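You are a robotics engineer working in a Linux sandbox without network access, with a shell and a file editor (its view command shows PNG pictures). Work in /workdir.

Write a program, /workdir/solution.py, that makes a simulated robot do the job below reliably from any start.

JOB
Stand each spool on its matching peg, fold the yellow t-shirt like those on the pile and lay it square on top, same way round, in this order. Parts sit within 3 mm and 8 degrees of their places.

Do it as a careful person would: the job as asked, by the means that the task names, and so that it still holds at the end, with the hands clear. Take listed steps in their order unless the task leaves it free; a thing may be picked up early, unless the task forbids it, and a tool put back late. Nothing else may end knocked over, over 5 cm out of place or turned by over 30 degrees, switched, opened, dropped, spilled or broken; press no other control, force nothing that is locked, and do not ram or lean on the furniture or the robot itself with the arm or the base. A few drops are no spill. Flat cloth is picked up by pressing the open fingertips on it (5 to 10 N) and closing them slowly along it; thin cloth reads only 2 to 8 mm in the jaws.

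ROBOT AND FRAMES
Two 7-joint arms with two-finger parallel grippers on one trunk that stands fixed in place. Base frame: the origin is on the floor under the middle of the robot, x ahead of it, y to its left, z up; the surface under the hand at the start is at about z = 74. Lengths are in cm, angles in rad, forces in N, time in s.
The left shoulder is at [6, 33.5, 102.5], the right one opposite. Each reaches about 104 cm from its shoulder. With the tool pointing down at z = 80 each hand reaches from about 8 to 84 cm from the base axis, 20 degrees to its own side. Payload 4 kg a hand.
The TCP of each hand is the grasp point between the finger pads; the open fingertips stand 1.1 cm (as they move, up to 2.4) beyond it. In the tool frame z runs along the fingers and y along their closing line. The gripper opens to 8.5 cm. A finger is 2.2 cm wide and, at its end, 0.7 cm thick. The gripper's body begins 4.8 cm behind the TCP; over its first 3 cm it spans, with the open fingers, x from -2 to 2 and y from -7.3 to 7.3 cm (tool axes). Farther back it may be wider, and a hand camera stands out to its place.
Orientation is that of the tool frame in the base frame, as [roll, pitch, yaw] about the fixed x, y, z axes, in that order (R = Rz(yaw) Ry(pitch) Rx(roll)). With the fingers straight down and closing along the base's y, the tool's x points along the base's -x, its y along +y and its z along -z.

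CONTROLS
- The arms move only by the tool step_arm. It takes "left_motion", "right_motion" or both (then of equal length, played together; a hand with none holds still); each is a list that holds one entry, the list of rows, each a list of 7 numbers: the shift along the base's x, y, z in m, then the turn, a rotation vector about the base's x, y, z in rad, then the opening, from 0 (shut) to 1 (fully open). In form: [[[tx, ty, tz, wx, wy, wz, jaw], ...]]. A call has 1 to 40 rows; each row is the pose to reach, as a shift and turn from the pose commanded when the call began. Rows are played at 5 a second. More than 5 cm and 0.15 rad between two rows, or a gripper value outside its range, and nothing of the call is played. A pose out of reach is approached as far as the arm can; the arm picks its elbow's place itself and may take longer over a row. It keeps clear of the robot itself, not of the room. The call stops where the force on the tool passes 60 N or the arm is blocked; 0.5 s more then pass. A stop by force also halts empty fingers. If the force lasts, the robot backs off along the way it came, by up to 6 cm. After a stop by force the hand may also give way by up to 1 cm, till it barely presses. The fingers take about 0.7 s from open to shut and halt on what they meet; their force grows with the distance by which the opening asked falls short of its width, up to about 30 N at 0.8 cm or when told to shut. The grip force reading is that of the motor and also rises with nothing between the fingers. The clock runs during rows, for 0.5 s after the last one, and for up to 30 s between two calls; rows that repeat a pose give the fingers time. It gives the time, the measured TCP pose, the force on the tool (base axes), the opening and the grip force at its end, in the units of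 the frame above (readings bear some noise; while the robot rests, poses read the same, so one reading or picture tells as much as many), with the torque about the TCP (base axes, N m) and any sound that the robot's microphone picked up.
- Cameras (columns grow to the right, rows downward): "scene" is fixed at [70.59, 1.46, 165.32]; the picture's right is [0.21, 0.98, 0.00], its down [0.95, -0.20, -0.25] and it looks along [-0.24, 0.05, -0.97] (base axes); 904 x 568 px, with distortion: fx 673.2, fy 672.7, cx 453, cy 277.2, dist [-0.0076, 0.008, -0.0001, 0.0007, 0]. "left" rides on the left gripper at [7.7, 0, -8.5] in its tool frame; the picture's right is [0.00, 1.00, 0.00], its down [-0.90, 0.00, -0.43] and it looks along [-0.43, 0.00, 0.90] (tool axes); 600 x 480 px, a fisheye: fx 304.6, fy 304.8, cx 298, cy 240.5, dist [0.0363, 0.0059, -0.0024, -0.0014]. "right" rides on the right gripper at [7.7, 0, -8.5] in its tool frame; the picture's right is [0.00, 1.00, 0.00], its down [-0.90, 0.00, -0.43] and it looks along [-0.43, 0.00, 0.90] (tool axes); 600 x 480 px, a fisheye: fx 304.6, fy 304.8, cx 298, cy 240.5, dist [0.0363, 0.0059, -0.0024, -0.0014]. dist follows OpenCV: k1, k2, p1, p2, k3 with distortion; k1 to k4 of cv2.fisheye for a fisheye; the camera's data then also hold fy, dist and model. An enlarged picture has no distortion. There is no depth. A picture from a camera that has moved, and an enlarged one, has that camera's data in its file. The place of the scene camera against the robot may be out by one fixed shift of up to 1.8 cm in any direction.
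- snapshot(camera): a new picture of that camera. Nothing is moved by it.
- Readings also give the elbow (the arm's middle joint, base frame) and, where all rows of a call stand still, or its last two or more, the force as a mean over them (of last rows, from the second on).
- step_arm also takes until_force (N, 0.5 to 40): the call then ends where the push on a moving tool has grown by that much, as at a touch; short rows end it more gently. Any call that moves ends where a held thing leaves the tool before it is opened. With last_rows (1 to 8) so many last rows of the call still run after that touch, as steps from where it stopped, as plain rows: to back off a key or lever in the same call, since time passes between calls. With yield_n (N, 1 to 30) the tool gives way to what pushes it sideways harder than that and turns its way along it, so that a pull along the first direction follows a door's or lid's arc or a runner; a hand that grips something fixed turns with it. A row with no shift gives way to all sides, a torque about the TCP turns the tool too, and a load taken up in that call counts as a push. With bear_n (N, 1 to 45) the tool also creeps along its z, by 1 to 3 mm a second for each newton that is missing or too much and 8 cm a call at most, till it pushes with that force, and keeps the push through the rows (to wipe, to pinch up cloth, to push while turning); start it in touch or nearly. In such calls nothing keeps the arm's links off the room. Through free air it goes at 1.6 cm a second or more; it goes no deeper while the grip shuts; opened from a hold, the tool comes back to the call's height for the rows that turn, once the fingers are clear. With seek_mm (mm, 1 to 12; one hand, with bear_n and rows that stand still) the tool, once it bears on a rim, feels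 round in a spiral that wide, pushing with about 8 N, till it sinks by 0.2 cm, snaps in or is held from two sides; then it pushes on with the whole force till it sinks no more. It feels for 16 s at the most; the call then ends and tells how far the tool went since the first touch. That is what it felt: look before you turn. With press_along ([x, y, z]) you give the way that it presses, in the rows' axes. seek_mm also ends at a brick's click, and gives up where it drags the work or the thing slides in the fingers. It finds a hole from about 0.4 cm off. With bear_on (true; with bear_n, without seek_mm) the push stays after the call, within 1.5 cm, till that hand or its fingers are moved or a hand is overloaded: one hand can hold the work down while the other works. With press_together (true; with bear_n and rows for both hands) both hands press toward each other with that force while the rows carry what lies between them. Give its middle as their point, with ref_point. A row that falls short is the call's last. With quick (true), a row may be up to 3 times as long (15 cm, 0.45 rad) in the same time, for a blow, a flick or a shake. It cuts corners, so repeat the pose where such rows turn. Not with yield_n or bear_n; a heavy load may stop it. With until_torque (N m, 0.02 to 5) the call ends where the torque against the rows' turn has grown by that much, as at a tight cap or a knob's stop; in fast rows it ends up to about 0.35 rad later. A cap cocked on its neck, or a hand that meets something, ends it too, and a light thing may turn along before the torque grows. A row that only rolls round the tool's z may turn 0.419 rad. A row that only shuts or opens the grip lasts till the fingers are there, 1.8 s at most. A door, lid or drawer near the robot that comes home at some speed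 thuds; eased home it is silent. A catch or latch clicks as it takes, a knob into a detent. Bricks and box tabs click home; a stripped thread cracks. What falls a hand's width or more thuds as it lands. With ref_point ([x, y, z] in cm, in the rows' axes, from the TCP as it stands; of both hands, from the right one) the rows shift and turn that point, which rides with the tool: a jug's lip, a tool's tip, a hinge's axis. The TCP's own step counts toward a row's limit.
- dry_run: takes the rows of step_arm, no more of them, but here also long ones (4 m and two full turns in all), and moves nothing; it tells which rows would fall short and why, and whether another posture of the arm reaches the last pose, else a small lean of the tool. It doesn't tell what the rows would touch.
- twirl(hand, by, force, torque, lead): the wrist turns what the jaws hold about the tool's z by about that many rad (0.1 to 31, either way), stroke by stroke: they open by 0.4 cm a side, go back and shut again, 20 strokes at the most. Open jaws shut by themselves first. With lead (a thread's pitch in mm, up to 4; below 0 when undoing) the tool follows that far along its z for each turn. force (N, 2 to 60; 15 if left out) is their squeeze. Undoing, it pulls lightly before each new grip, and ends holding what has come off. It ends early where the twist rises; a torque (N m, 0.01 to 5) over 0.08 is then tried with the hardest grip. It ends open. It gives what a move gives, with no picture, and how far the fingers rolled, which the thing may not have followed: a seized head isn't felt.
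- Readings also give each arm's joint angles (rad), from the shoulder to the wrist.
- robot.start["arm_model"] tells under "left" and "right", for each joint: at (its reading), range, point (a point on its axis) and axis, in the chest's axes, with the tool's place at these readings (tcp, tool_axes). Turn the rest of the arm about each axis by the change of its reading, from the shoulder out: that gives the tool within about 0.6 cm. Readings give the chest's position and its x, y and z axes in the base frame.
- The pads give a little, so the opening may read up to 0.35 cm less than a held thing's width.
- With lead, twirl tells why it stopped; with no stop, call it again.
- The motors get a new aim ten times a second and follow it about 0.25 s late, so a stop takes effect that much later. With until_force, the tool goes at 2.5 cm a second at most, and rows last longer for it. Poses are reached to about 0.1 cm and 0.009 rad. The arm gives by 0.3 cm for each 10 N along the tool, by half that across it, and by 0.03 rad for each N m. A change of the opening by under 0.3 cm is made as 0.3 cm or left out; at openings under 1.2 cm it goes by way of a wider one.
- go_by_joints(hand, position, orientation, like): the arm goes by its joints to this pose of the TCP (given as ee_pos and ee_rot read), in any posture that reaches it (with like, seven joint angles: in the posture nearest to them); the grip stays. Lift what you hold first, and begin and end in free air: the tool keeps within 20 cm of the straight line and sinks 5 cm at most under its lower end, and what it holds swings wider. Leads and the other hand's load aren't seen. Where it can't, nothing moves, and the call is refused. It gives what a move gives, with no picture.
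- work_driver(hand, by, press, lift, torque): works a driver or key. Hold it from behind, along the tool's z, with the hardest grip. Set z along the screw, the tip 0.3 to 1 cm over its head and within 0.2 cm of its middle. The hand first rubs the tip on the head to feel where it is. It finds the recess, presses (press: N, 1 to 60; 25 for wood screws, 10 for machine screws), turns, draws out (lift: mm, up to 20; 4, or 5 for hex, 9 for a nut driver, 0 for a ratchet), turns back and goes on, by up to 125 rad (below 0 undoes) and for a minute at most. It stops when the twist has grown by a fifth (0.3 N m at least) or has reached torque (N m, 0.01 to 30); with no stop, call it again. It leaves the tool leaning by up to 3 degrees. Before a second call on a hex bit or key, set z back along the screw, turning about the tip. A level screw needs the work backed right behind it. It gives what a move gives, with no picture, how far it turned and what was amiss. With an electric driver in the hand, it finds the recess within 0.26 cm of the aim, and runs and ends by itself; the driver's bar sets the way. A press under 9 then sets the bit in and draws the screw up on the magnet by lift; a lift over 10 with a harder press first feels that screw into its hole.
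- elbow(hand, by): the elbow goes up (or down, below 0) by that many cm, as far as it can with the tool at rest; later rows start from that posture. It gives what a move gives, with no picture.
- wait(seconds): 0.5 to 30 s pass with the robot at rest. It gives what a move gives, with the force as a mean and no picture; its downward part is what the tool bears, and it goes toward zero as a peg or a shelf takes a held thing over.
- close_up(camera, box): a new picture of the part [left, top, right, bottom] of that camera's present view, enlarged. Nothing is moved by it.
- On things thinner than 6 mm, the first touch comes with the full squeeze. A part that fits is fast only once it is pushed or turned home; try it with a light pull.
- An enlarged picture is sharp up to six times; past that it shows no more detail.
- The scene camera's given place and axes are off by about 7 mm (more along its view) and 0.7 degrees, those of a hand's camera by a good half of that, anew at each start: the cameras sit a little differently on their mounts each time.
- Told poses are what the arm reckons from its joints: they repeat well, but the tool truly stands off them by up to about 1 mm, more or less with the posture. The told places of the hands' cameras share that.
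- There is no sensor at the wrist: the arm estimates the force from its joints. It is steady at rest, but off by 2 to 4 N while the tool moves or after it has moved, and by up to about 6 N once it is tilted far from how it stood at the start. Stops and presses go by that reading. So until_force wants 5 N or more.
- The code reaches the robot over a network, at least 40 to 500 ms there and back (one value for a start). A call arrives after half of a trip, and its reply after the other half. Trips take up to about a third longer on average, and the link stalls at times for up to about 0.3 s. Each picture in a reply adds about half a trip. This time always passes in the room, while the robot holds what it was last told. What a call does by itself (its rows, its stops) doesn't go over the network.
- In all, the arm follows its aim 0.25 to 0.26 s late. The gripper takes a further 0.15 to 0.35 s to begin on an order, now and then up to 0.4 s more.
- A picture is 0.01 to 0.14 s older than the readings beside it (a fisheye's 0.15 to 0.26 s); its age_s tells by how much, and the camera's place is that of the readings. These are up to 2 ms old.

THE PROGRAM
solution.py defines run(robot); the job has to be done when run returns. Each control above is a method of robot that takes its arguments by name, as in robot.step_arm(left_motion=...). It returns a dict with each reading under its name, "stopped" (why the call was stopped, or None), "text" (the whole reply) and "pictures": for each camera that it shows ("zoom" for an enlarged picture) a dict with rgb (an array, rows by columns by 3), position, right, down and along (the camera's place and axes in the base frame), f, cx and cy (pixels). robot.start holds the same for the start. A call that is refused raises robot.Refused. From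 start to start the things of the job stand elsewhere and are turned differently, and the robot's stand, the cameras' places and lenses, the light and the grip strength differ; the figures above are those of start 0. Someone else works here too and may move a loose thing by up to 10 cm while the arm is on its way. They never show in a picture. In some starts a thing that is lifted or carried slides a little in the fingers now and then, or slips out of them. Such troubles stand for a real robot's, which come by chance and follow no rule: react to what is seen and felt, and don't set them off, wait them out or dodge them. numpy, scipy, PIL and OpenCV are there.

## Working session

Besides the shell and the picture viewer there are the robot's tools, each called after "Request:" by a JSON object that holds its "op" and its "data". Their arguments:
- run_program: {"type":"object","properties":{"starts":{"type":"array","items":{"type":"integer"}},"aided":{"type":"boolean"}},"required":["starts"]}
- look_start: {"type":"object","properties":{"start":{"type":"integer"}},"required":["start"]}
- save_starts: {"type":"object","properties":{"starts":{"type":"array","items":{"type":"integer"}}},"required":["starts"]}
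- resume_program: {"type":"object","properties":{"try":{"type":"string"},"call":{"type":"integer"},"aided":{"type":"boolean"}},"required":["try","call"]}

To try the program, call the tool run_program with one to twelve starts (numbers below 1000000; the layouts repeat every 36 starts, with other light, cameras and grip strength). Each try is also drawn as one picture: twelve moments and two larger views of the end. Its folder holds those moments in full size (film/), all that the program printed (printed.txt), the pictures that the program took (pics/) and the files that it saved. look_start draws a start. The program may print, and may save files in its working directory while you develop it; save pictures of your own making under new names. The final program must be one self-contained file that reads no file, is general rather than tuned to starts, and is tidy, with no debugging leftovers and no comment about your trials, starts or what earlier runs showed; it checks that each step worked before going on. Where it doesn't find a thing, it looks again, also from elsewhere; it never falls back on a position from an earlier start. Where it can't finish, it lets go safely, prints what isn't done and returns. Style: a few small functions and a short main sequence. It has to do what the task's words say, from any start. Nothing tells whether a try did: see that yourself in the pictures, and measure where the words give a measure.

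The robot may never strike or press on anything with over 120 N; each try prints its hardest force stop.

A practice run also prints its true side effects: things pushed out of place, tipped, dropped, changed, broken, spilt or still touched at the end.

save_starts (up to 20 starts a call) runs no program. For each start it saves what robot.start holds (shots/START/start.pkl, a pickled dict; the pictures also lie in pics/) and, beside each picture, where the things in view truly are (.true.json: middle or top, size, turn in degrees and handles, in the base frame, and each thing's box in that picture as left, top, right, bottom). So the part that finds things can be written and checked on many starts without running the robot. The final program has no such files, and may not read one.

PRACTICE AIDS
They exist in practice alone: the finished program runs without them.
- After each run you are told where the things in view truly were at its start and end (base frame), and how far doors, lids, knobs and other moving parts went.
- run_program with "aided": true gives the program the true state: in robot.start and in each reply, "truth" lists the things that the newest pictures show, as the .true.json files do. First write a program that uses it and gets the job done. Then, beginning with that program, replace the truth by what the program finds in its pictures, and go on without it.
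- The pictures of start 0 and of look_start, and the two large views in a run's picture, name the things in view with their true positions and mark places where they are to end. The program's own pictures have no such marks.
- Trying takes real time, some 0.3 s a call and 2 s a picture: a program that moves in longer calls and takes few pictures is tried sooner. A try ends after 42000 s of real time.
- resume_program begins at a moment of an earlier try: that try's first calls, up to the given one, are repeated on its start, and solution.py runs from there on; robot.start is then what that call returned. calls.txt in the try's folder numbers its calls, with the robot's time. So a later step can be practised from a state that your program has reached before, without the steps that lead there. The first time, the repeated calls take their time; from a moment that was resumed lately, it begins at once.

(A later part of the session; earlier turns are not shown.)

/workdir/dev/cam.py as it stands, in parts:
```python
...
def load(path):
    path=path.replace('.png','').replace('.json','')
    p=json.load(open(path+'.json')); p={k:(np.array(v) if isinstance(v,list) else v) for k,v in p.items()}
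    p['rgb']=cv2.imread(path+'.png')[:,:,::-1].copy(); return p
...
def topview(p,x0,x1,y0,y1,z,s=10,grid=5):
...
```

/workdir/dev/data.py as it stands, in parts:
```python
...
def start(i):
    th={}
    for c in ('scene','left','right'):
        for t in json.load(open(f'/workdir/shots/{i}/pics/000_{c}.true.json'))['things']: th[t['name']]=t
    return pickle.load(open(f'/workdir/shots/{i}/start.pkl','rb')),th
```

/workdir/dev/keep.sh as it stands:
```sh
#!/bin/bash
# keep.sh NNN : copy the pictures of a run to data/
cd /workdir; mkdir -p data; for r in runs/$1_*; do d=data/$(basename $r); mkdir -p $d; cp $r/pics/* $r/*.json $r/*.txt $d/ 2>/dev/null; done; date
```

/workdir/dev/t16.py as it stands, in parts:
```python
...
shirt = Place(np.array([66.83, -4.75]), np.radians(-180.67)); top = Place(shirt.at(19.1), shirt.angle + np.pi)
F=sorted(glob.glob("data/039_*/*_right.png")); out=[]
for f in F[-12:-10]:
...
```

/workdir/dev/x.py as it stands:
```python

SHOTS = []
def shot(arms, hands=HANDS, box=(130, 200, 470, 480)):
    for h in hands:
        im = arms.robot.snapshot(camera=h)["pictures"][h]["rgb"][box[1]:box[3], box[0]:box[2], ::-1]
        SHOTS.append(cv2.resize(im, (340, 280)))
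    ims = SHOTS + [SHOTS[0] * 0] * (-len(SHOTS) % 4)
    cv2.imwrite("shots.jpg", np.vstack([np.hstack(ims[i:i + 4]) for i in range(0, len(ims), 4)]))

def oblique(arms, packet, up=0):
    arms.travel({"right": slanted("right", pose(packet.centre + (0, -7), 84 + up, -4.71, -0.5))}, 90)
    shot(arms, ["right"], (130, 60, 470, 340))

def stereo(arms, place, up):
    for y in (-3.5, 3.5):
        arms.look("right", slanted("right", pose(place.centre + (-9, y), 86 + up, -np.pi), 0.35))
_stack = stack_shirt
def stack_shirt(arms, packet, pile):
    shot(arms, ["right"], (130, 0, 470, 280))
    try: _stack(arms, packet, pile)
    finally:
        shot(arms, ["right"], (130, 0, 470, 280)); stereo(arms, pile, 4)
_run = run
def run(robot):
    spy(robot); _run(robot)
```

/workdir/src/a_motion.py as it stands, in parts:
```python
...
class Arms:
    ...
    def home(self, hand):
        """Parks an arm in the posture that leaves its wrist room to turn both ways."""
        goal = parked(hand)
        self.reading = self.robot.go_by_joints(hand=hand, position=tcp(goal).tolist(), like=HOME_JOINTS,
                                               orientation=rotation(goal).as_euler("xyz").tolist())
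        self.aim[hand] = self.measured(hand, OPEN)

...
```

```bash
cd /workdir; dev/keep.sh 041; for r in runs/041_*; do cp $r/shots.jpg data/$(basename $r)/ 2>/dev/null; done; cat > dev/sum.sh <<'E'
#!/bin/bash
cd /workdir; for r in data/$1_*; do echo "== $(basename $r) picks $(grep -c ^pick $r/log.txt) seats $(grep -c ^seat $r/log.txt) shirts $(grep -c ^shirt $r/log.txt) slides $(grep -c ^slid $r/log.txt)"; grep -E '^(pinch|scoop|hem|SWING|FAILED|NOT SEEN|right|drawn|spread|FINAL)' $r/log.txt | tr -d , | sed -E 's/(scoop \[[^]]*\]).*/\1/; s/(pinch \[[^]]*\]).*/\1/; s/(spread [^ ]*).*/\1/' | tr '\n' ';'; echo; grep -E 'NOTE|TEXT ' $r/log.txt | cut -c1-200 | head -4; done
E
chmod +x dev/sum.sh; dev/sum.sh 041
```

```text
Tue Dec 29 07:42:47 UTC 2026
== 041_start180 picks 5 seats 7 shirts 6 slides 1
pinch [0.38 0.38];pinch [0.35 0.38];scoop [0.19 0.26];hem -0.6 -0.2 [0.19 0.19];scoop [0.35];drawn 0.35 3.8;spread 0.7;spread 2.6;FINAL [0.37 0.34] 0.13;
== 041_start182 picks 5 seats 5 shirts 7 slides 1
pinch [0.31 0.41];pinch [0.36 0.41];scoop [0.19 0.24];hem -0.1 0.65 [0.19 0.19];scoop [0.36];drawn 0.36 3.2;spread 0.5;spread 1.7;FINAL [0.8 0.42] 1.97;
== 041_start185 picks 6 seats 5 shirts 7 slides 1
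FAILED 4;pinch [0.39 0.39];pinch [0.39 0.37];scoop [0.23 0.23];hem 0.1 0.5 [0.21 0.23];scoop [0.44];drawn 0.44 -0.6;spread 0.9;spread 0.0;FINAL [0.33 0.14] -0.65;
   NOTE 270.1 step_arm left hand out of reach, approached as far as the arm can: row 5 (row 5: the arm would meet the other arm; short by 1.1 cm and 0.0 rad)
   TEXT 
== 041_start187 picks 5 seats 5 shirts 6 slides 1
pinch [0.41 0.41];pinch [0.35 0.35];scoop [0.2 0.29];hem 0.2 0.0 [0.2 0.23];scoop [0.43];drawn 0.41 -0.7;spread -0.6;spread 0.6;FINAL [-0.24 0.14] 0.29;
== 041_start192 picks 5 seats 5 shirts 7 slides 1
pinch [0.4 0.44];pinch [0.32 0.36];scoop [0.16 0.36];hem -0.8 -1.85 [0.16 0.32];scoop [0.4];drawn 0.4 -0.4;spread -0.3;spread -0.5;FINAL [0.76 0.43] 0.52;
== 041_start195 picks 5 seats 5 shirts 7 slides 1
pinch [0.4 0.4];pinch [0.4 0.36];scoop [0.16 0.24];hem -0.5 -1.15 [0.16 0.24];scoop [0.36];drawn 0.36 0.8;spread 0.9;spread 1.4;FINAL [0.59 0.44] 3.25;
== 041_start198 picks 5 seats 5 shirts 7 slides 2
pinch [0.48 0.48];pinch [0.44 0.44];scoop [0.24 0.36];hem -0.5 -1.0 [0.24 0.36];scoop [0.4];drawn 0.4 2.1;spread 2.7;spread 2.4;FINAL [0.66 1.14] 11.12;
== 041_start199 picks 5 seats 5 shirts 7 slides 1
pinch [0.38 0.38];pinch [0.35 0.35];scoop [0.21 0.32];hem -0.4 -0.8 [0.21 0.32];scoop [0.38];drawn 0.38 0.7;spread -0.6;spread 1.3;FINAL [0.13 0.06] -0.05;
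== 041_start203 picks 5 seats 5 shirts 7 slides 1
pinch [0.32 0.36];pinch [0.4 0.36];scoop [0.2 0.32];hem -0.3 -0.15 [0.2 0.32];scoop [0.52];drawn 0.52 0.8;spread 3.8;spread 4.2;FINAL [0.37 0.81] 8.09;
   NOTE 250.3 step_arm left hand out of reach, approached as far as the arm can: row 7 (row 7: the arm would meet the other arm; short by 1.0 cm and 0.0 rad)
   TEXT 
== 041_start205 picks 5 seats 5 shirts 7 slides 1
pinch [0.35 0.44];pinch [0.35 0.35];scoop [0.2 0.2];hem -0.2 0.35 [0.2 0.2];scoop [0.4];drawn 0.4 2.4;spread 2.9;spread 3.9;FINAL [0.78 1.14] 1.94;
== 041_start212 picks 5 seats 6 shirts 7 slides 1
pinch [0.36 0.4];pinch [0.4 0.36];scoop [0.2 0.29];hem -0.3 0.4 [0.2 0.23];scoop [0.4];drawn 0.4 -0.6;spread 0.6;spread 0.0;FINAL [0.45 0.95] 3.38;
== 041_start213 picks 5 seats 5 shirts 6 slides 1
pinch [0.41 0.35];pinch [0.41 0.35];scoop [0.2 0.29];hem -0.1 0.75 [0.2 0.23];scoop [0.49];drawn 0.49 0.5;spread 1.3;spread 1.1;FINAL [0.77 1.53] 3.8;
```

```bash
cd /workdir; cat > dev/shots.py <<'E'
import sys,glob,cv2,numpy as np
out=[]
for d in sorted(glob.glob("/workdir/data/"+sys.argv[1])):
    im=cv2.imread(d+"/shots.jpg")
    if im is None: continue
    a=np.hstack([im[10:270,40:300],im[10:270,380:640]]); cv2.putText(a,d.split("start")[-1],(5,18),0,.6,(0,0,255),2); out.append(a)
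while len(out)%3: out.append(out[0]*0)
cv2.imwrite("/workdir/dev/o.jpg",np.vstack([np.hstack(out[i:i+3]) for i in range(0,len(out),3)]))
E
dev/py dev/shots.py '041_*'
```

```text
(no output)
```

View /workdir/dev/o.jpg

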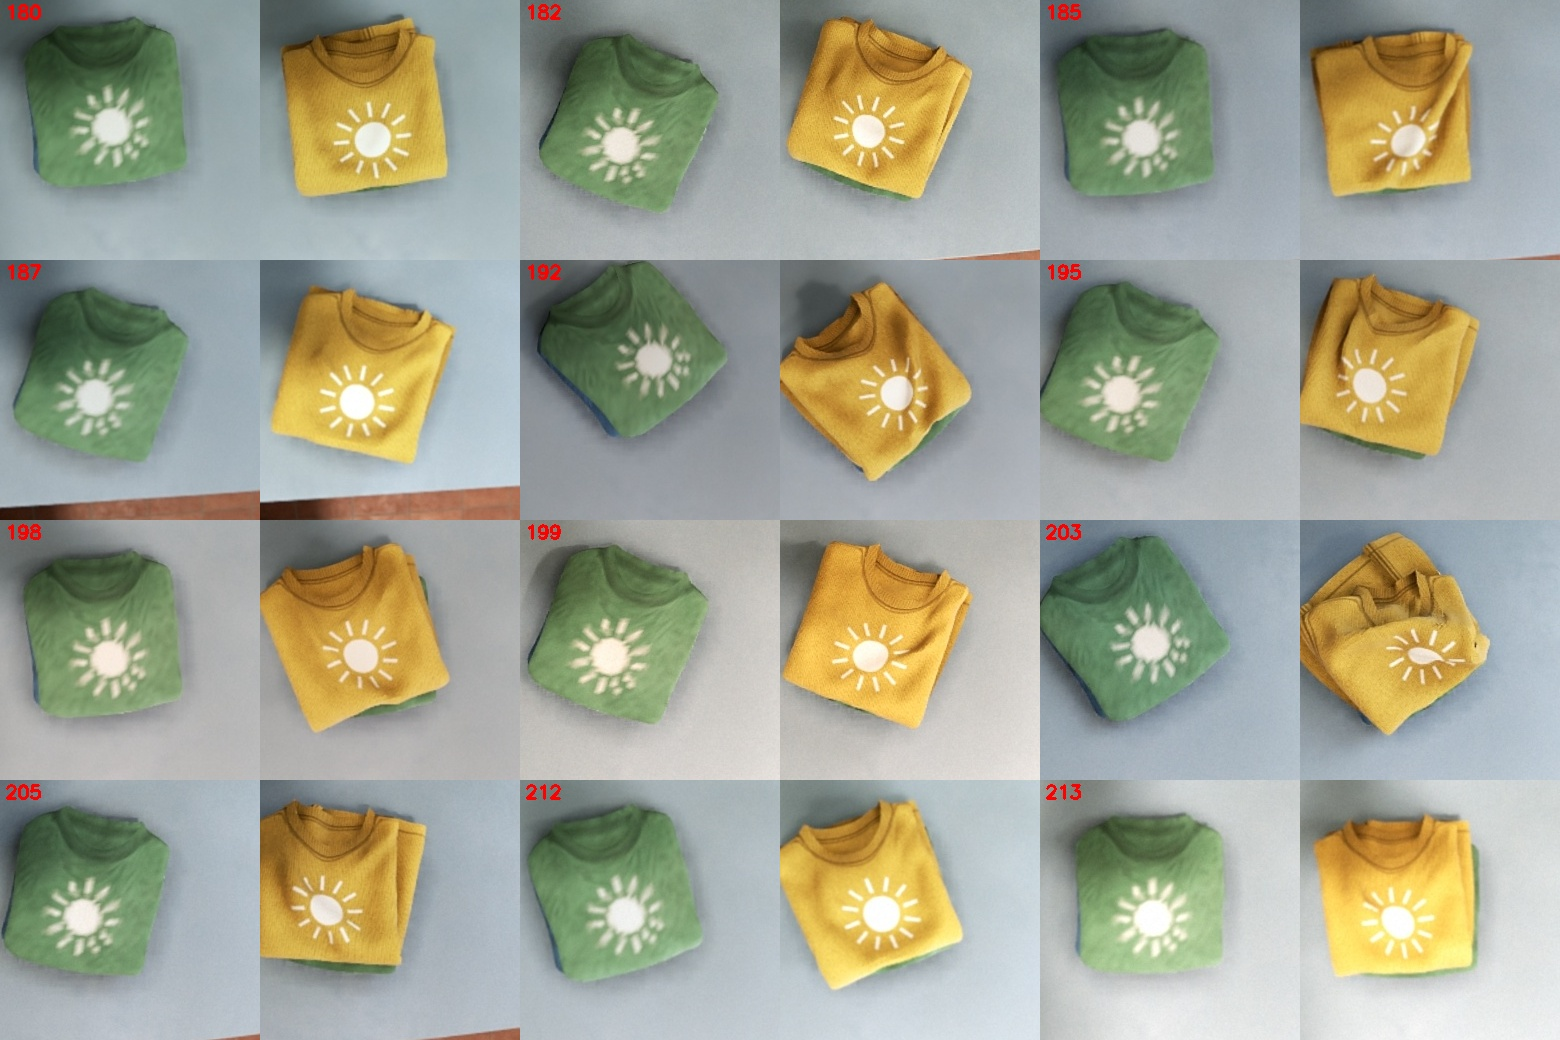

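```bash
cd /workdir; for s in 203 185; do echo == $s; grep -A22 '^shirt 1' data/041_start$s/log.txt | grep -v '^   T' | tr -d , | cut -c1-250 | head -9; done; cat > dev/seq.py <<'E'
# seq.py run start... : the shirt looks of each run as top views
import sys,glob,re
from dev.sv import *
from dev.cam import topview
rows=[]
for s in sys.argv[2:]:
    d=f"/workdir/data/{sys.argv[1]}_start{s}"; F=sorted(glob.glob(d+"/*_right.png"))[5:]
    P=[(f,load(f)) for f in F]
    L=[x for x in P if x[1]["position"][2]>112][2:]
    row=[]
    for f,p in L[-5:]:
        c=p["position"]+[15,0,0]
        im=cv2.resize(topview(p,c[0]-24,c[0]+24,c[1]-22,c[1]+22,75,s=7,grid=0),(308,336)); cv2.putText(im,s+" "+f[-13:-10],(5,15),0,.5,(0,0,255),1); row.append(im)
    rows.append(np.hstack(row+[row[0]*0]*(5-len(row))))
cv2.imwrite("/workdir/dev/o.jpg",np.vstack(rows))
E
dev/py dev/seq.py 041 203 185 205 198
```

```text
== 203
shirt 1 [72.3 -25.17] -0.91 [7.47 0.93 9.73 11.2] extent [-20.23 -22.39] [19.57 8.94]
steered [72.21 -11.6] 0.0 [0.2 3.9]
shirt 1 [72.19 -11.8] 0.29 [7.54 0.99 9.54 11.15] extent [-20.15 -22.45] [19.6 8.9]
pinch [0.4 0.36] [3.5 4.1] [0.32 0.5]
   NOTE 250.3 step_arm left hand out of reach approached as far as the arm can: row 7 (row 7: the arm would meet the other arm; short by 1.0 cm and 0.0 rad)
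  [250.3] n8 143s NOT-ARRIVED  | l [55.2 -12.89 80.76 3.15 0.5 -0.04 2.0] e[0.08 -0.21 -2.25] F0.2 w1.96 g0 | r [82.46 -5.05 81.21 -3.14 0.34 -0.05 2.0] e[0.11 -0.2 -1.28] F-0.7 w2.00 g0
shirt 2 [72.02 -11.86] 1.32 [11.07 7.83 1.16 10.86] extent [-20.06 -8.79] [19.51 8.86]
steered [72.21 -11.6] -180.0 [-0.3 1.6]
shirt 2 [72.68 -11.53] -179.11 [11.11 7.7 1.15 11.08] extent [-20.21 -8.79] [19.61 8.98]
== 185
shirt 1 [71.9 -25.08] -0.94 [7.63 1.05 9.64 11.1] extent [-20.03 -22.31] [19.37 8.83]
steered [72.01 -11.6] 0.0 [1.5 2.6]
shirt 1 [72.01 -11.88] 1.11 [7.61 1.09 9.36 10.93] extent [-19.94 -22.13] [19.34 8.79]
pinch [0.39 0.37] [3.3 5.9] [0.32 0.5]
   NOTE 270.1 step_arm left hand out of reach approached as far as the arm can: row 5 (row 5: the arm would meet the other arm; short by 1.1 cm and 0.0 rad)
  [270.1] n8 43s NOT-ARRIVED  | l [55.03 -13.21 80.76 3.16 0.5 -0.04 2.0] e[0.04 -0.52 -4.78] F-1.2 w1.96 g0 | r [82.18 -4.98 81.21 -3.12 0.32 -0.04 2.0] e[-0.07 -0.4 -3.85] F-1.6 w2.00 g0
shirt 2 [71.92 -11.85] 2.35 [11.31 7.78 0.95 10.83] extent [-19.85 -8.81] [19.34 8.8]
steered [72.01 -11.6] -180.0 [0.2 1.0]
shirt 2 [72.26 -11.86] -181.3 [11.26 7.79 0.95 11.02] extent [-20.04 -8.81] [19.53 8.82]
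```

View /workdir/dev/o.jpg

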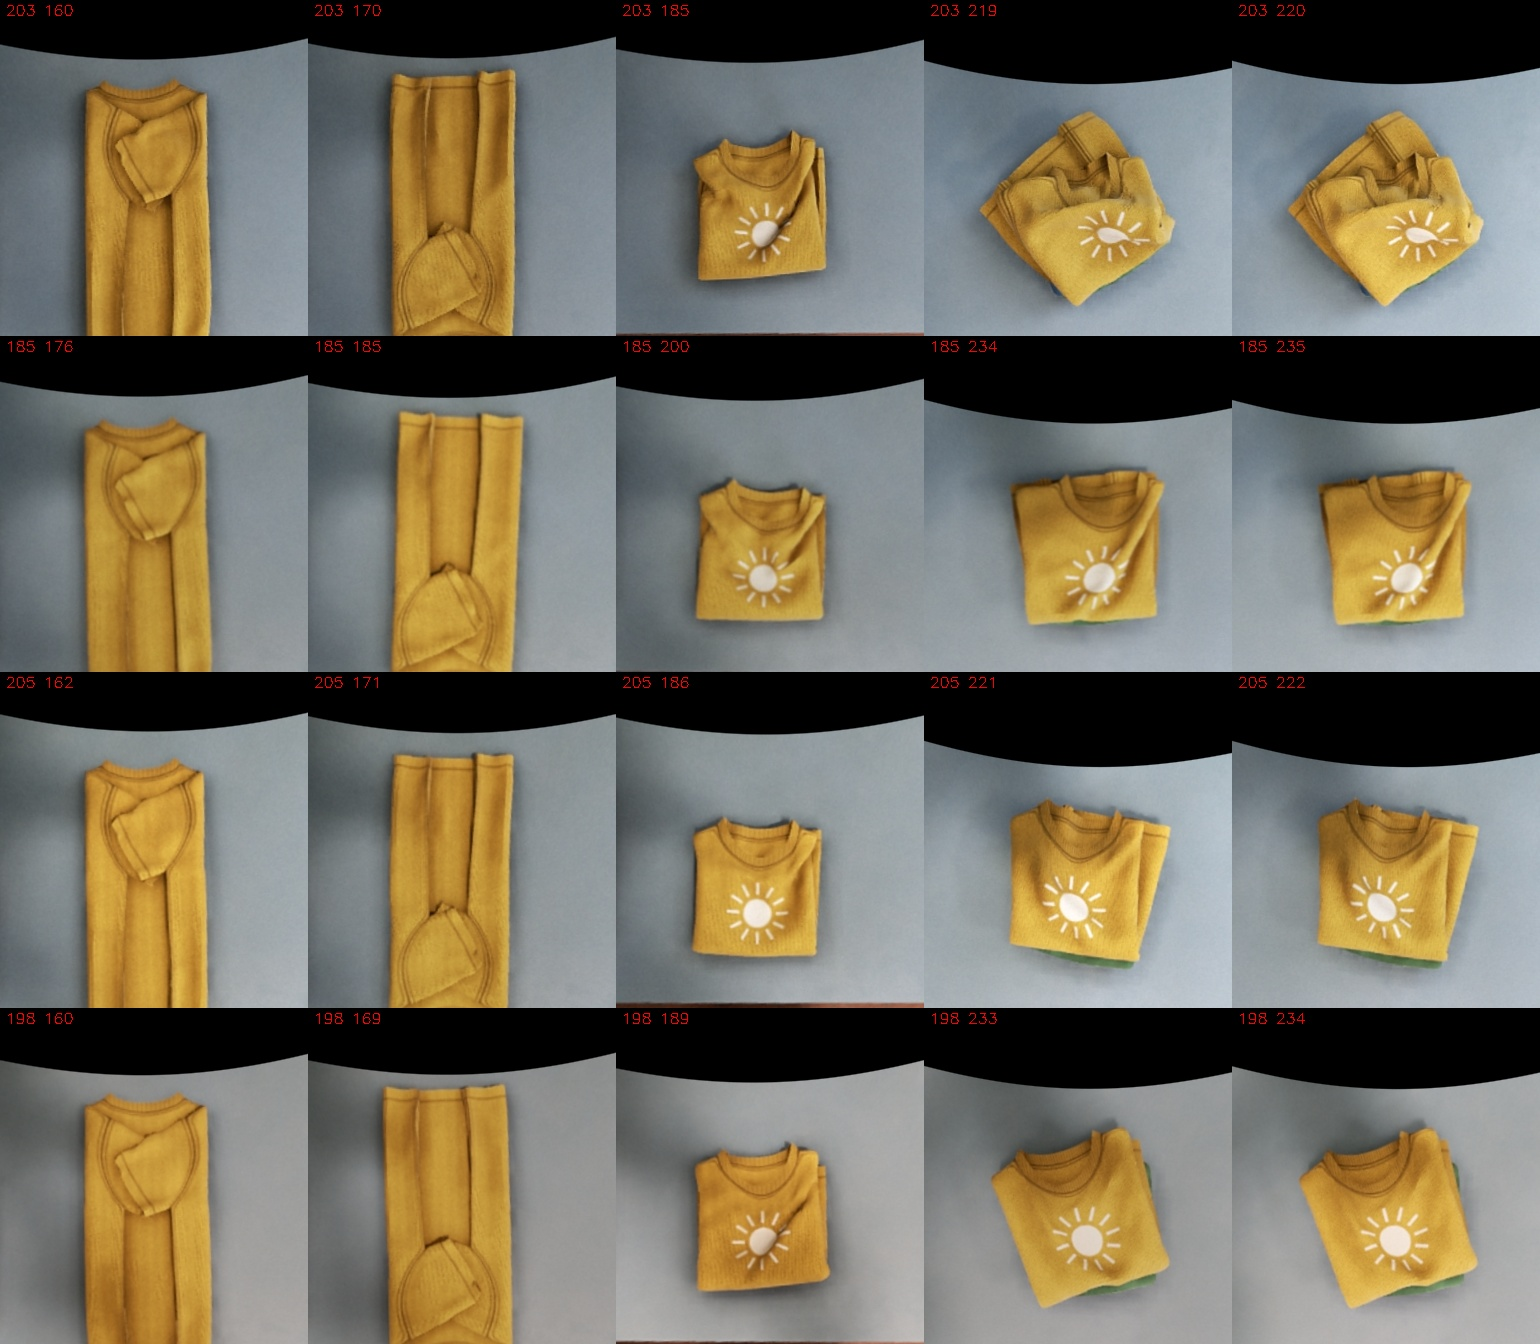

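```bash
cd /workdir; ls; ls dev src; wc -l src/*; cat dev/mk.sh; cat dev/keep.sh; cat dev/sum.sh
```

```text
data
dev
pics
runs
shots
solution.py
src
start0
dev:
base.py
cam.py
cat.py
data.py
e.py
fin.py
fx.sh
keep.sh
last.sh
layouts.pkl
log.sh
mk.sh
mock.py
mounts.pkl
o.jpg
o1.jpg
o2.jpg
py
res.sh
seq.py
sheet.py
sheet_left0.jpg
sheet_left1.jpg
sheet_left2.jpg
sheet_right0.jpg
sheet_right1.jpg
sheet_right2.jpg
sheet_scene0.jpg
sheet_scene1.jpg
sheet_scene2.jpg
shots.py
src_v1
strip.py
sub.py
sum.sh
sv.py
sx.sh
t1.py
t10.py
t11.py
t12.py
t13.py
t14.py
t15.py
t16.py
t2.py
t3.py
t4.py
t5.py
t6.py
t7.py
t8.py
t9.py
x.py
x_common.py
x_fold.py
x_full.py
x_shots.py
x_stack.py

src:
a_motion.py
b_vision.py
c_spools.py
d_cloth_vision.py
e_cloth.py
f_main.py
z_debug.py
  205 src/a_motion.py
  108 src/b_vision.py
  363 src/c_spools.py
  116 src/d_cloth_vision.py
  249 src/e_cloth.py
   35 src/f_main.py
   62 src/z_debug.py
 1138 total
#!/bin/bash
cd /workdir; cat src/[a-y]_*.py src/z_debug.py dev/x.py > solution.py; python3 -c "import ast;ast.parse(open('solution.py').read())"
#!/bin/bash
# keep.sh NNN : copy the pictures of a run to data/
cd /workdir; mkdir -p data; for r in runs/$1_*; do d=data/$(basename $r); mkdir -p $d; cp $r/pics/* $r/*.json $r/*.txt $d/ 2>/dev/null; done; date
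#!/bin/bash
cd /workdir; for r in data/$1_*; do echo "== $(basename $r) picks $(grep -c ^pick $r/log.txt) seats $(grep -c ^seat $r/log.txt) shirts $(grep -c ^shirt $r/log.txt) slides $(grep -c ^slid $r/log.txt)"; grep -E '^(pinch|scoop|hem|SWING|FAILED|NOT SEEN|right|drawn|spread|FINAL)' $r/log.txt | tr -d , | sed -E 's/(scoop \[[^]]*\]).*/\1/; s/(pinch \[[^]]*\]).*/\1/; s/(spread [^ ]*).*/\1/' | tr '\n' ';'; echo; grep -E 'NOTE|TEXT ' $r/log.txt | cut -c1-200 | head -4; done
```

```bash
cd /workdir; cat src/e_cloth.py src/f_main.py
```

```text
# ---------------------------------------------------------------- folding

PINCH = TABLE - 0.17    # where open fingertips press on flat cloth hard enough to gather it
CLEAR = 86.0


def holds_cloth(arms, hands):
    return all(0.1 < arms.width(hand) < 1.3 for hand in hands)


def draw_back(arms):
    """Takes the hands up and apart, the one that reaches farther first, and the left one out of the way."""
    for hand in sorted(HANDS, key=lambda hand: -arms.aim[hand][0]):
        here = arms.aim[hand]
        arms.go({hand: [slanted(hand, moved(here, by, z=z)) for by, z in (((0, 0), 83), ((-3, 14 * SIDE[hand]), 90))]})
    arms.travel({"left": parked("left")}, 92)


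def press(arms, poses):
    if not arms.travel({hand: moved(p, up=5) for hand, p in poses.items()}, CLEAR):
        raise Failure("the hands can't get to the shirt")
    arms.go({hand: [moved(p, up=1.5), moved(p, up=0.6), p, p] for hand, p in poses.items()}, step=3, pressing=True)


def pinch(arms, grips, inward):
    """Presses open fingertips on cloth and closes them; the finger on the inward side stands still."""
    press(arms, grips)
    paths = {}
    for hand, p in grips.items():
        shares = [*np.linspace(0, 1 - 1.2 / p[WIDTH], 9)[1:], 1, 1]
        paths[hand] = [moved(p, inward * share * (p[WIDTH] - 0.4) / 2, 0.15 * share, width=(1 - share) * p[WIDTH])
                       for share in shares]
    arms.play(paths, pressing=True)
    DEBUG("pinch", [arms.width(h) for h in grips], [arms.push(h) for h in grips], [arms.aim[h][LEAN] for h in grips])
    return holds_cloth(arms, grips)


def scoop(arms, grips, inward, length, width):
    """Slides the lower fingers of tilted hands under an edge of cloth while the upper ones close on top."""
    def closing(p, share):
        sin, cos, half = abs(np.sin(p[TILT])), np.cos(p[TILT]), (1 - share) * width / 2
        short = shortening(2 * half)
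        by = (share - 1) * length + half * cos + short * sin
        return touching(moved(p, by * inward, half * sin - short * cos + 0.1 * (share == 1), width=2 * half))

    press(arms, {hand: closing(p, 0) for hand, p in grips.items()})
    shares = [*np.linspace(0.1, 0.8, 8), 1, 1]
    arms.play({hand: [closing(p, share) for share in shares] for hand, p in grips.items()}, pressing=True)
    DEBUG("scoop", [arms.width(h) for h in grips], [arms.push(h) for h in grips], [arms.aim[h][LEAN] for h in grips], [arms.aim[h][TILT] for h in grips])
    return holds_cloth(arms, grips)


def release(arms, hands, onward, width):
    """Opens the jaws and strokes them off the cloth."""
    arms.play({hand: [moved(arms.aim[hand], width=width)] for hand in hands})
    arms.go({hand: [slanted(hand, moved(arms.aim[hand], share * onward, up)) for share, up in ((1, 0), (1.1, 5))]
             for hand in hands}, step=1.5)


def swing(arms, ways):
    """Carries pinched cloth through poses; if a hand loses it early on, lays it back. Tells which way it went."""
    if arms.go(ways, step=3) and holds_cloth(arms, ways):
        return 1
    passed = int(np.argmin([np.linalg.norm(p[:3] - arms.aim["right"][:3]) for p in ways["right"]]))
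    way = 1 if passed > len(ways["right"]) / 2 else -1
    DEBUG("SWING LOST", passed, [arms.width(h) for h in ways], arms.reading["stopped"])
    arms.go({hand: poses[passed::way] for hand, poses in ways.items()}, step=3)
    return way


def fold_side(arms, shirt, side, deeper):
    """Pinches the hem and the sleeve of one side and swings them over the fold line."""
    inward, width = -side * heading(shirt.angle + np.pi / 2), 4.4
    grips, ways, lean = {}, {}, 0.0
    for hand, along, across, usual, rest in (("right", 10.3, 19.6, 0.3, 1.65 - 0.25 * side), ("left", -17, 11.9, 0.5, 1.3)):
        radius, arc = across + 0.2 - FOLD, np.linspace(0, np.pi, 13)
        slack = 1 - 0.1 * np.abs(np.sin(2 * arc))
        spots = [across + width / 2, *(FOLD + radius * slack * np.cos(arc)), FOLD - radius - 5]
        heights = [PINCH - deeper, *(TABLE + 0.4 + (rest - 0.4) * arc / np.pi + (radius - 0.3) * slack * np.sin(arc)), 80]
        poses = [pose(shirt.at(along, side * spot), z, shirt.angle + np.pi * SIDE[hand], 0, 0.04 * side, 0)
                 for spot, z in zip(spots, heights)]
        lean = least_angle(hand, poses + [moved(poses[0], up=5)], "lean", max(lean, usual), 0.85)
        poses = [touching(moved(p, lean=lean)) for p in poses]
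        grips[hand], ways[hand] = moved(poses[0], width=width), poses[2:-1]
    if pinch(arms, grips, inward):
        release(arms, HANDS, 5 * swing(arms, ways) * inward, 2)
    else:
        release(arms, HANDS, -2 * inward, width)
    draw_back(arms)


def steer_shirt(arms, shirt, goal, thickness):
    """Presses on both halves of the shirt, slides it to a goal and turns it there."""
    def on(centre, angle):
        return {hand: touching(slanted(hand, pose(Place(centre, angle).at(along), z, angle + yaw, width=0), 0.35))
                for hand, along, z, yaw in (("left", -10.5, TABLE + 0.1, 1.5 * np.pi),
                                            ("right", 10.5, TABLE + thickness, -0.5 * np.pi))}

    press(arms, on(*shirt))
    way = [on(centre, shirt.angle) for centre in np.linspace(shirt.centre, goal.centre, 4)[1:]]
    beyond = goal.angle + 0.035 * (goal.angle - shirt.angle)    # turning back straightens the trailing ends
    angles = np.linspace(shirt.angle, beyond, 2 + int(abs(beyond - shirt.angle) / 0.11))[1:]
    way += [on(goal.centre, angle) for angle in (*angles, beyond, goal.angle)]
    arms.go({hand: [poses[hand] for poses in way] for hand in HANDS}, step=2.5, pressing=True)
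    reached = Place((arms.aim["left"][:2] + arms.aim["right"][:2]) / 2, arms.aim["right"][YAW] + np.pi / 2)
    DEBUG("steered", reached.centre, np.degrees(reached.angle), [arms.push(h) for h in HANDS])
    draw_back(arms)
    return reached


def fold_collar(arms, shirt, deeper):
    """Takes the shoulders, draws the shirt toward the robot and rolls them over onto the hem.

    The hands keep so low that the sleeves have no room to fall open.
    """
    def holds(hand, place, along, up, tilt):
        side = SIDE[hand]
        return pose(place.at(along, side * 7.1), TABLE + up, place.angle + 1.5 * np.pi * side, -0.35, tilt * side, 0)

    def ways(place, *stations):
        return {hand: [slanted(hand, holds(hand, place, *station)) for station in stations] for hand in HANDS}

    top = Place(shirt.at(19.1), shirt.angle + np.pi)
    onward, way = heading(top.angle), -1
    if scoop(arms, {hand: holds(hand, top, 3.9, -0.05 - deeper, 0.5) for hand in HANDS}, onward, 4.9, 5.5):
        way = swing(arms, ways(top, (2, 1.5, 0.5), (-3, 2.5, 0.5), (-9, 3, 0.5), (-15.5, 4, 0.5),
                               (-13, 7.5, 0.4), (-8, 10, 0.3), (0, 11, 0.1), (4, 11.2, 0)))
    if way > 0:
        along, across = hem_shift(arms, Place(top.at(20.3), top.angle))
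        DEBUG("hem", along, across, [arms.width(h) for h in HANDS]); truths(top)
        top = Place(top.at(1.6 * along, across / 2), top.angle + across / 35)
        swing(arms, ways(top, (8, 11.2, 0), (12.2, 10.8, 0), (16.2, 7, 0), (18.7, 2.6, 0)))
    release(arms, HANDS, 5 * way * onward, 2.5)
    draw_back(arms)
    return Place(top.at(11.5), top.angle) if way > 0 else shirt


def fold_shirt(arms, near, room):
    """Folds the sides in, turns the shirt round and folds it in half; room is how far left it may reach."""
    folds, shirt = see_shirt(arms, Place(near, 0.0))
    folds, shirt = see_shirt(arms, shirt)
    middle = np.array([shirt.centre[0], min(room - 23.5, -5)])
    tries = [0, 0, 0]
    for _ in range(12):
        if folds == 1 and shirt.centre[1] < middle[1] - 3 and shirt.centre[1] < -17.5:
            shirt = steer_shirt(arms, shirt, Place(middle, 0.0), 0.25)
        elif folds == 2 and abs(shirt.angle + np.pi) > 0.2:
            shirt = steer_shirt(arms, shirt, Place(middle, -np.pi), 0.45)
        elif folds == 2:
            shirt = fold_collar(arms, shirt, 0.08 * tries[2])
            tries[2] += 1
        else:
            fold_side(arms, shirt, (1, -1)[folds], 0.08 * tries[folds])
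            tries[folds] += 1
        folds, shirt = see_shirt(arms, shirt)
        if folds == 3:
            return shirt
        if max(tries) > 3:
            break
    raise Failure("the shirt isn't folded")


# ---------------------------------------------------------------- laying the shirt on the pile

GAP = 8.5               # room for the hand between the pile and the shirt that waits beyond its collar
SCOOP_TILT = 0.55


def off_by(place, goal):
    """How far the corners of a folded shirt are from where they belong."""
    return np.linalg.norm(place.centre - goal.centre) + 10 * abs(nearest(place.angle - goal.angle, 0))


def slide_packet(arms, places, z):
    """Presses the open right hand on the folded shirt and slides it from the first place through the others."""
    twist = easy_yaw("right", places[-1].centre) - places[-1].angle
    poses = [pose(place.at(-2.5), z, place.angle + twist) for place in places]
    lean = least_angle("right", poses + [moved(poses[-1], up=5)], "lean", 0.45, 0.85)
    poses = [touching(moved(p, up=1.25 * (1 - np.cos(lean)), lean=lean)) for p in poses]
    press(arms, {"right": poses[0]})
    arms.go({"right": poses[1:]}, step=3, pressing=True)
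    DEBUG("slid", lean, arms.push("right"))
    arms.go({"right": [moved(arms.aim["right"], up=6)]})


def stage_packet(arms, packet, pile):
    """Slides the folded shirt round the pile until it lies in line with it, beyond its collar."""
    for _ in range(5):
        goal = Place(pile.at(FOLDED_LENGTH + GAP), pile.angle)
        if off_by(packet, goal) < 2:
            return packet, pile
        detour = [Place(pile.at(FOLDED_LENGTH + 3, 20), pile.angle)] if goal.within(packet.centre)[1] > 20 else []
        slide_packet(arms, [packet, *detour, goal], TABLE - 0.2)
        pile = see_pile(arms, pile.centre)
        packet = see_folded(arms, goal.centre, TABLE + 2, YELLOW, PACKET)
    raise Failure("the folded shirt can't be brought to the pile")


def take_packet(arms, packet):
    """Takes the folded shirt by the middle of its folded edge."""
    grip = pose(packet.at(2.9 - FOLDED_LENGTH / 2), TABLE + 0.05, packet.angle - np.pi / 2, 0, SCOOP_TILT, 0)
    outward = -0.35 * np.cos(bearing(grip[:2] - SHOULDER["right"][:2]) - grip[YAW])
    grip = slanted("right", moved(grip, lean=least_angle("right", [moved(grip, up=1)], "lean", 0, outward)))
    return scoop(arms, {"right": grip}, heading(packet.angle), 3.7, 6)


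def draw_onto(arms, pile):
    """Draws the held shirt up over the pile's collar onto the pile; a last push back straightens its folded edge."""
    way = [(19.5, 5, SCOOP_TILT), (15.7, 9, SCOOP_TILT), (9.5, 12.5, SCOOP_TILT), (3, 14, SCOOP_TILT),
           (-0.9, 14.5, SCOOP_TILT), (-4.4, 11, SCOOP_TILT), (-6.8, 7.5, 0.5), (-7.5, 5.4, 0.5), (-5.9, 5.2, 0.5)]
    poses = [pose(pile.at(along), TABLE + up, pile.angle - np.pi / 2, 0, tilt, 0) for along, up, tilt in way]
    arms.go({"right": [slanted("right", p) for p in poses]}, step=2.3)
    DEBUG("drawn", arms.width("right"), arms.push("right"))


def withdraw(arms, back):
    here = moved(arms.aim["right"], up=0.5, width=2.5)
    arms.play({"right": [here]})
    away = [moved(here, 4 * back, 0.3), moved(here, 4.5 * back, 6, tilt=0.3)]
    arms.go({"right": [slanted("right", p) for p in away]}, step=2)


def smooth(arms, packet):
    """Spreads the fingers lightly on top of the stacked shirt, across its middle line."""
    for along in (-4.5, 1):
        p = slanted("right", pose(packet.at(along), PILE_TOP + 1.6, packet.angle - np.pi, width=0.5), 0.1)
        press(arms, {"right": touching(p)})
        arms.play({"right": [touching(moved(p, up=-shortening(width), width=width)) for width in np.linspace(1.5, OPEN, 8)]},
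                  pressing=True)
        DEBUG("spread", arms.push("right"), p[LEAN], p[TILT])
        arms.go({"right": [slanted("right", moved(arms.aim["right"], up=5))]})


def stack_shirt(arms, packet, pile):
    for _ in range(3):
        packet, pile = stage_packet(arms, packet, pile)
        if take_packet(arms, packet):
            draw_onto(arms, pile)
            withdraw(arms, -heading(pile.angle))
            smooth(arms, pile)
            break
        withdraw(arms, np.zeros(2))
        packet = see_folded(arms, packet.centre, TABLE + 2, YELLOW, PACKET)
    packet = see_folded(arms, pile.centre, PILE_TOP + 2, YELLOW, PACKET)
    DEBUG("FINAL", pile.within(packet.centre), np.degrees(packet.angle - pile.angle))
    if off_by(packet, pile) > 2.5:
        raise Failure("the shirt isn't square on the pile")


# ---------------------------------------------------------------- the job

SHIRT_AREA = np.array([68.0, -20.0])


def clear_hands(arms):
    """Lets go of anything held where it is, and parks both arms."""
    for hand in HANDS:
        arms.play({hand: [moved(arms.aim[hand], width=max(arms.aim[hand][WIDTH], 4.6))]})
        arms.travel({hand: parked(hand)}, 92)


def do_job(arms):
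    for hand in HANDS:
        arms.home(hand)
    calibrate(arms, "right", SPOOL_AREA - (4, 12))
    arms.travel({"right": parked("right")}, 92)
    pegs = stand_spools(arms, calibrate(arms, "left", SPOOL_AREA))
    DEBUG("SPOOLS DONE", arms.reading["clock"], arms.mount["left"] * 100, arms.mount["right"] * 100)
    arms.travel({"left": parked("left")}, 92)
    packet = fold_shirt(arms, SHIRT_AREA, pegs[:, 1].min() - 2.6)
    packet = see_folded(arms, packet.centre, TABLE + 2, YELLOW, PACKET)
    stack_shirt(arms, packet, see_pile(arms, SHIRT_AREA - (4, 36)))


def run(robot):
    arms = Arms(robot)
    try:
        do_job(arms)
        print("Done: the spools are on their pegs and the folded shirt is on the pile.")
    except (Failure, robot.Refused) as reason:
        print(f"Not finished: {reason}.")
    clear_hands(arms)
```

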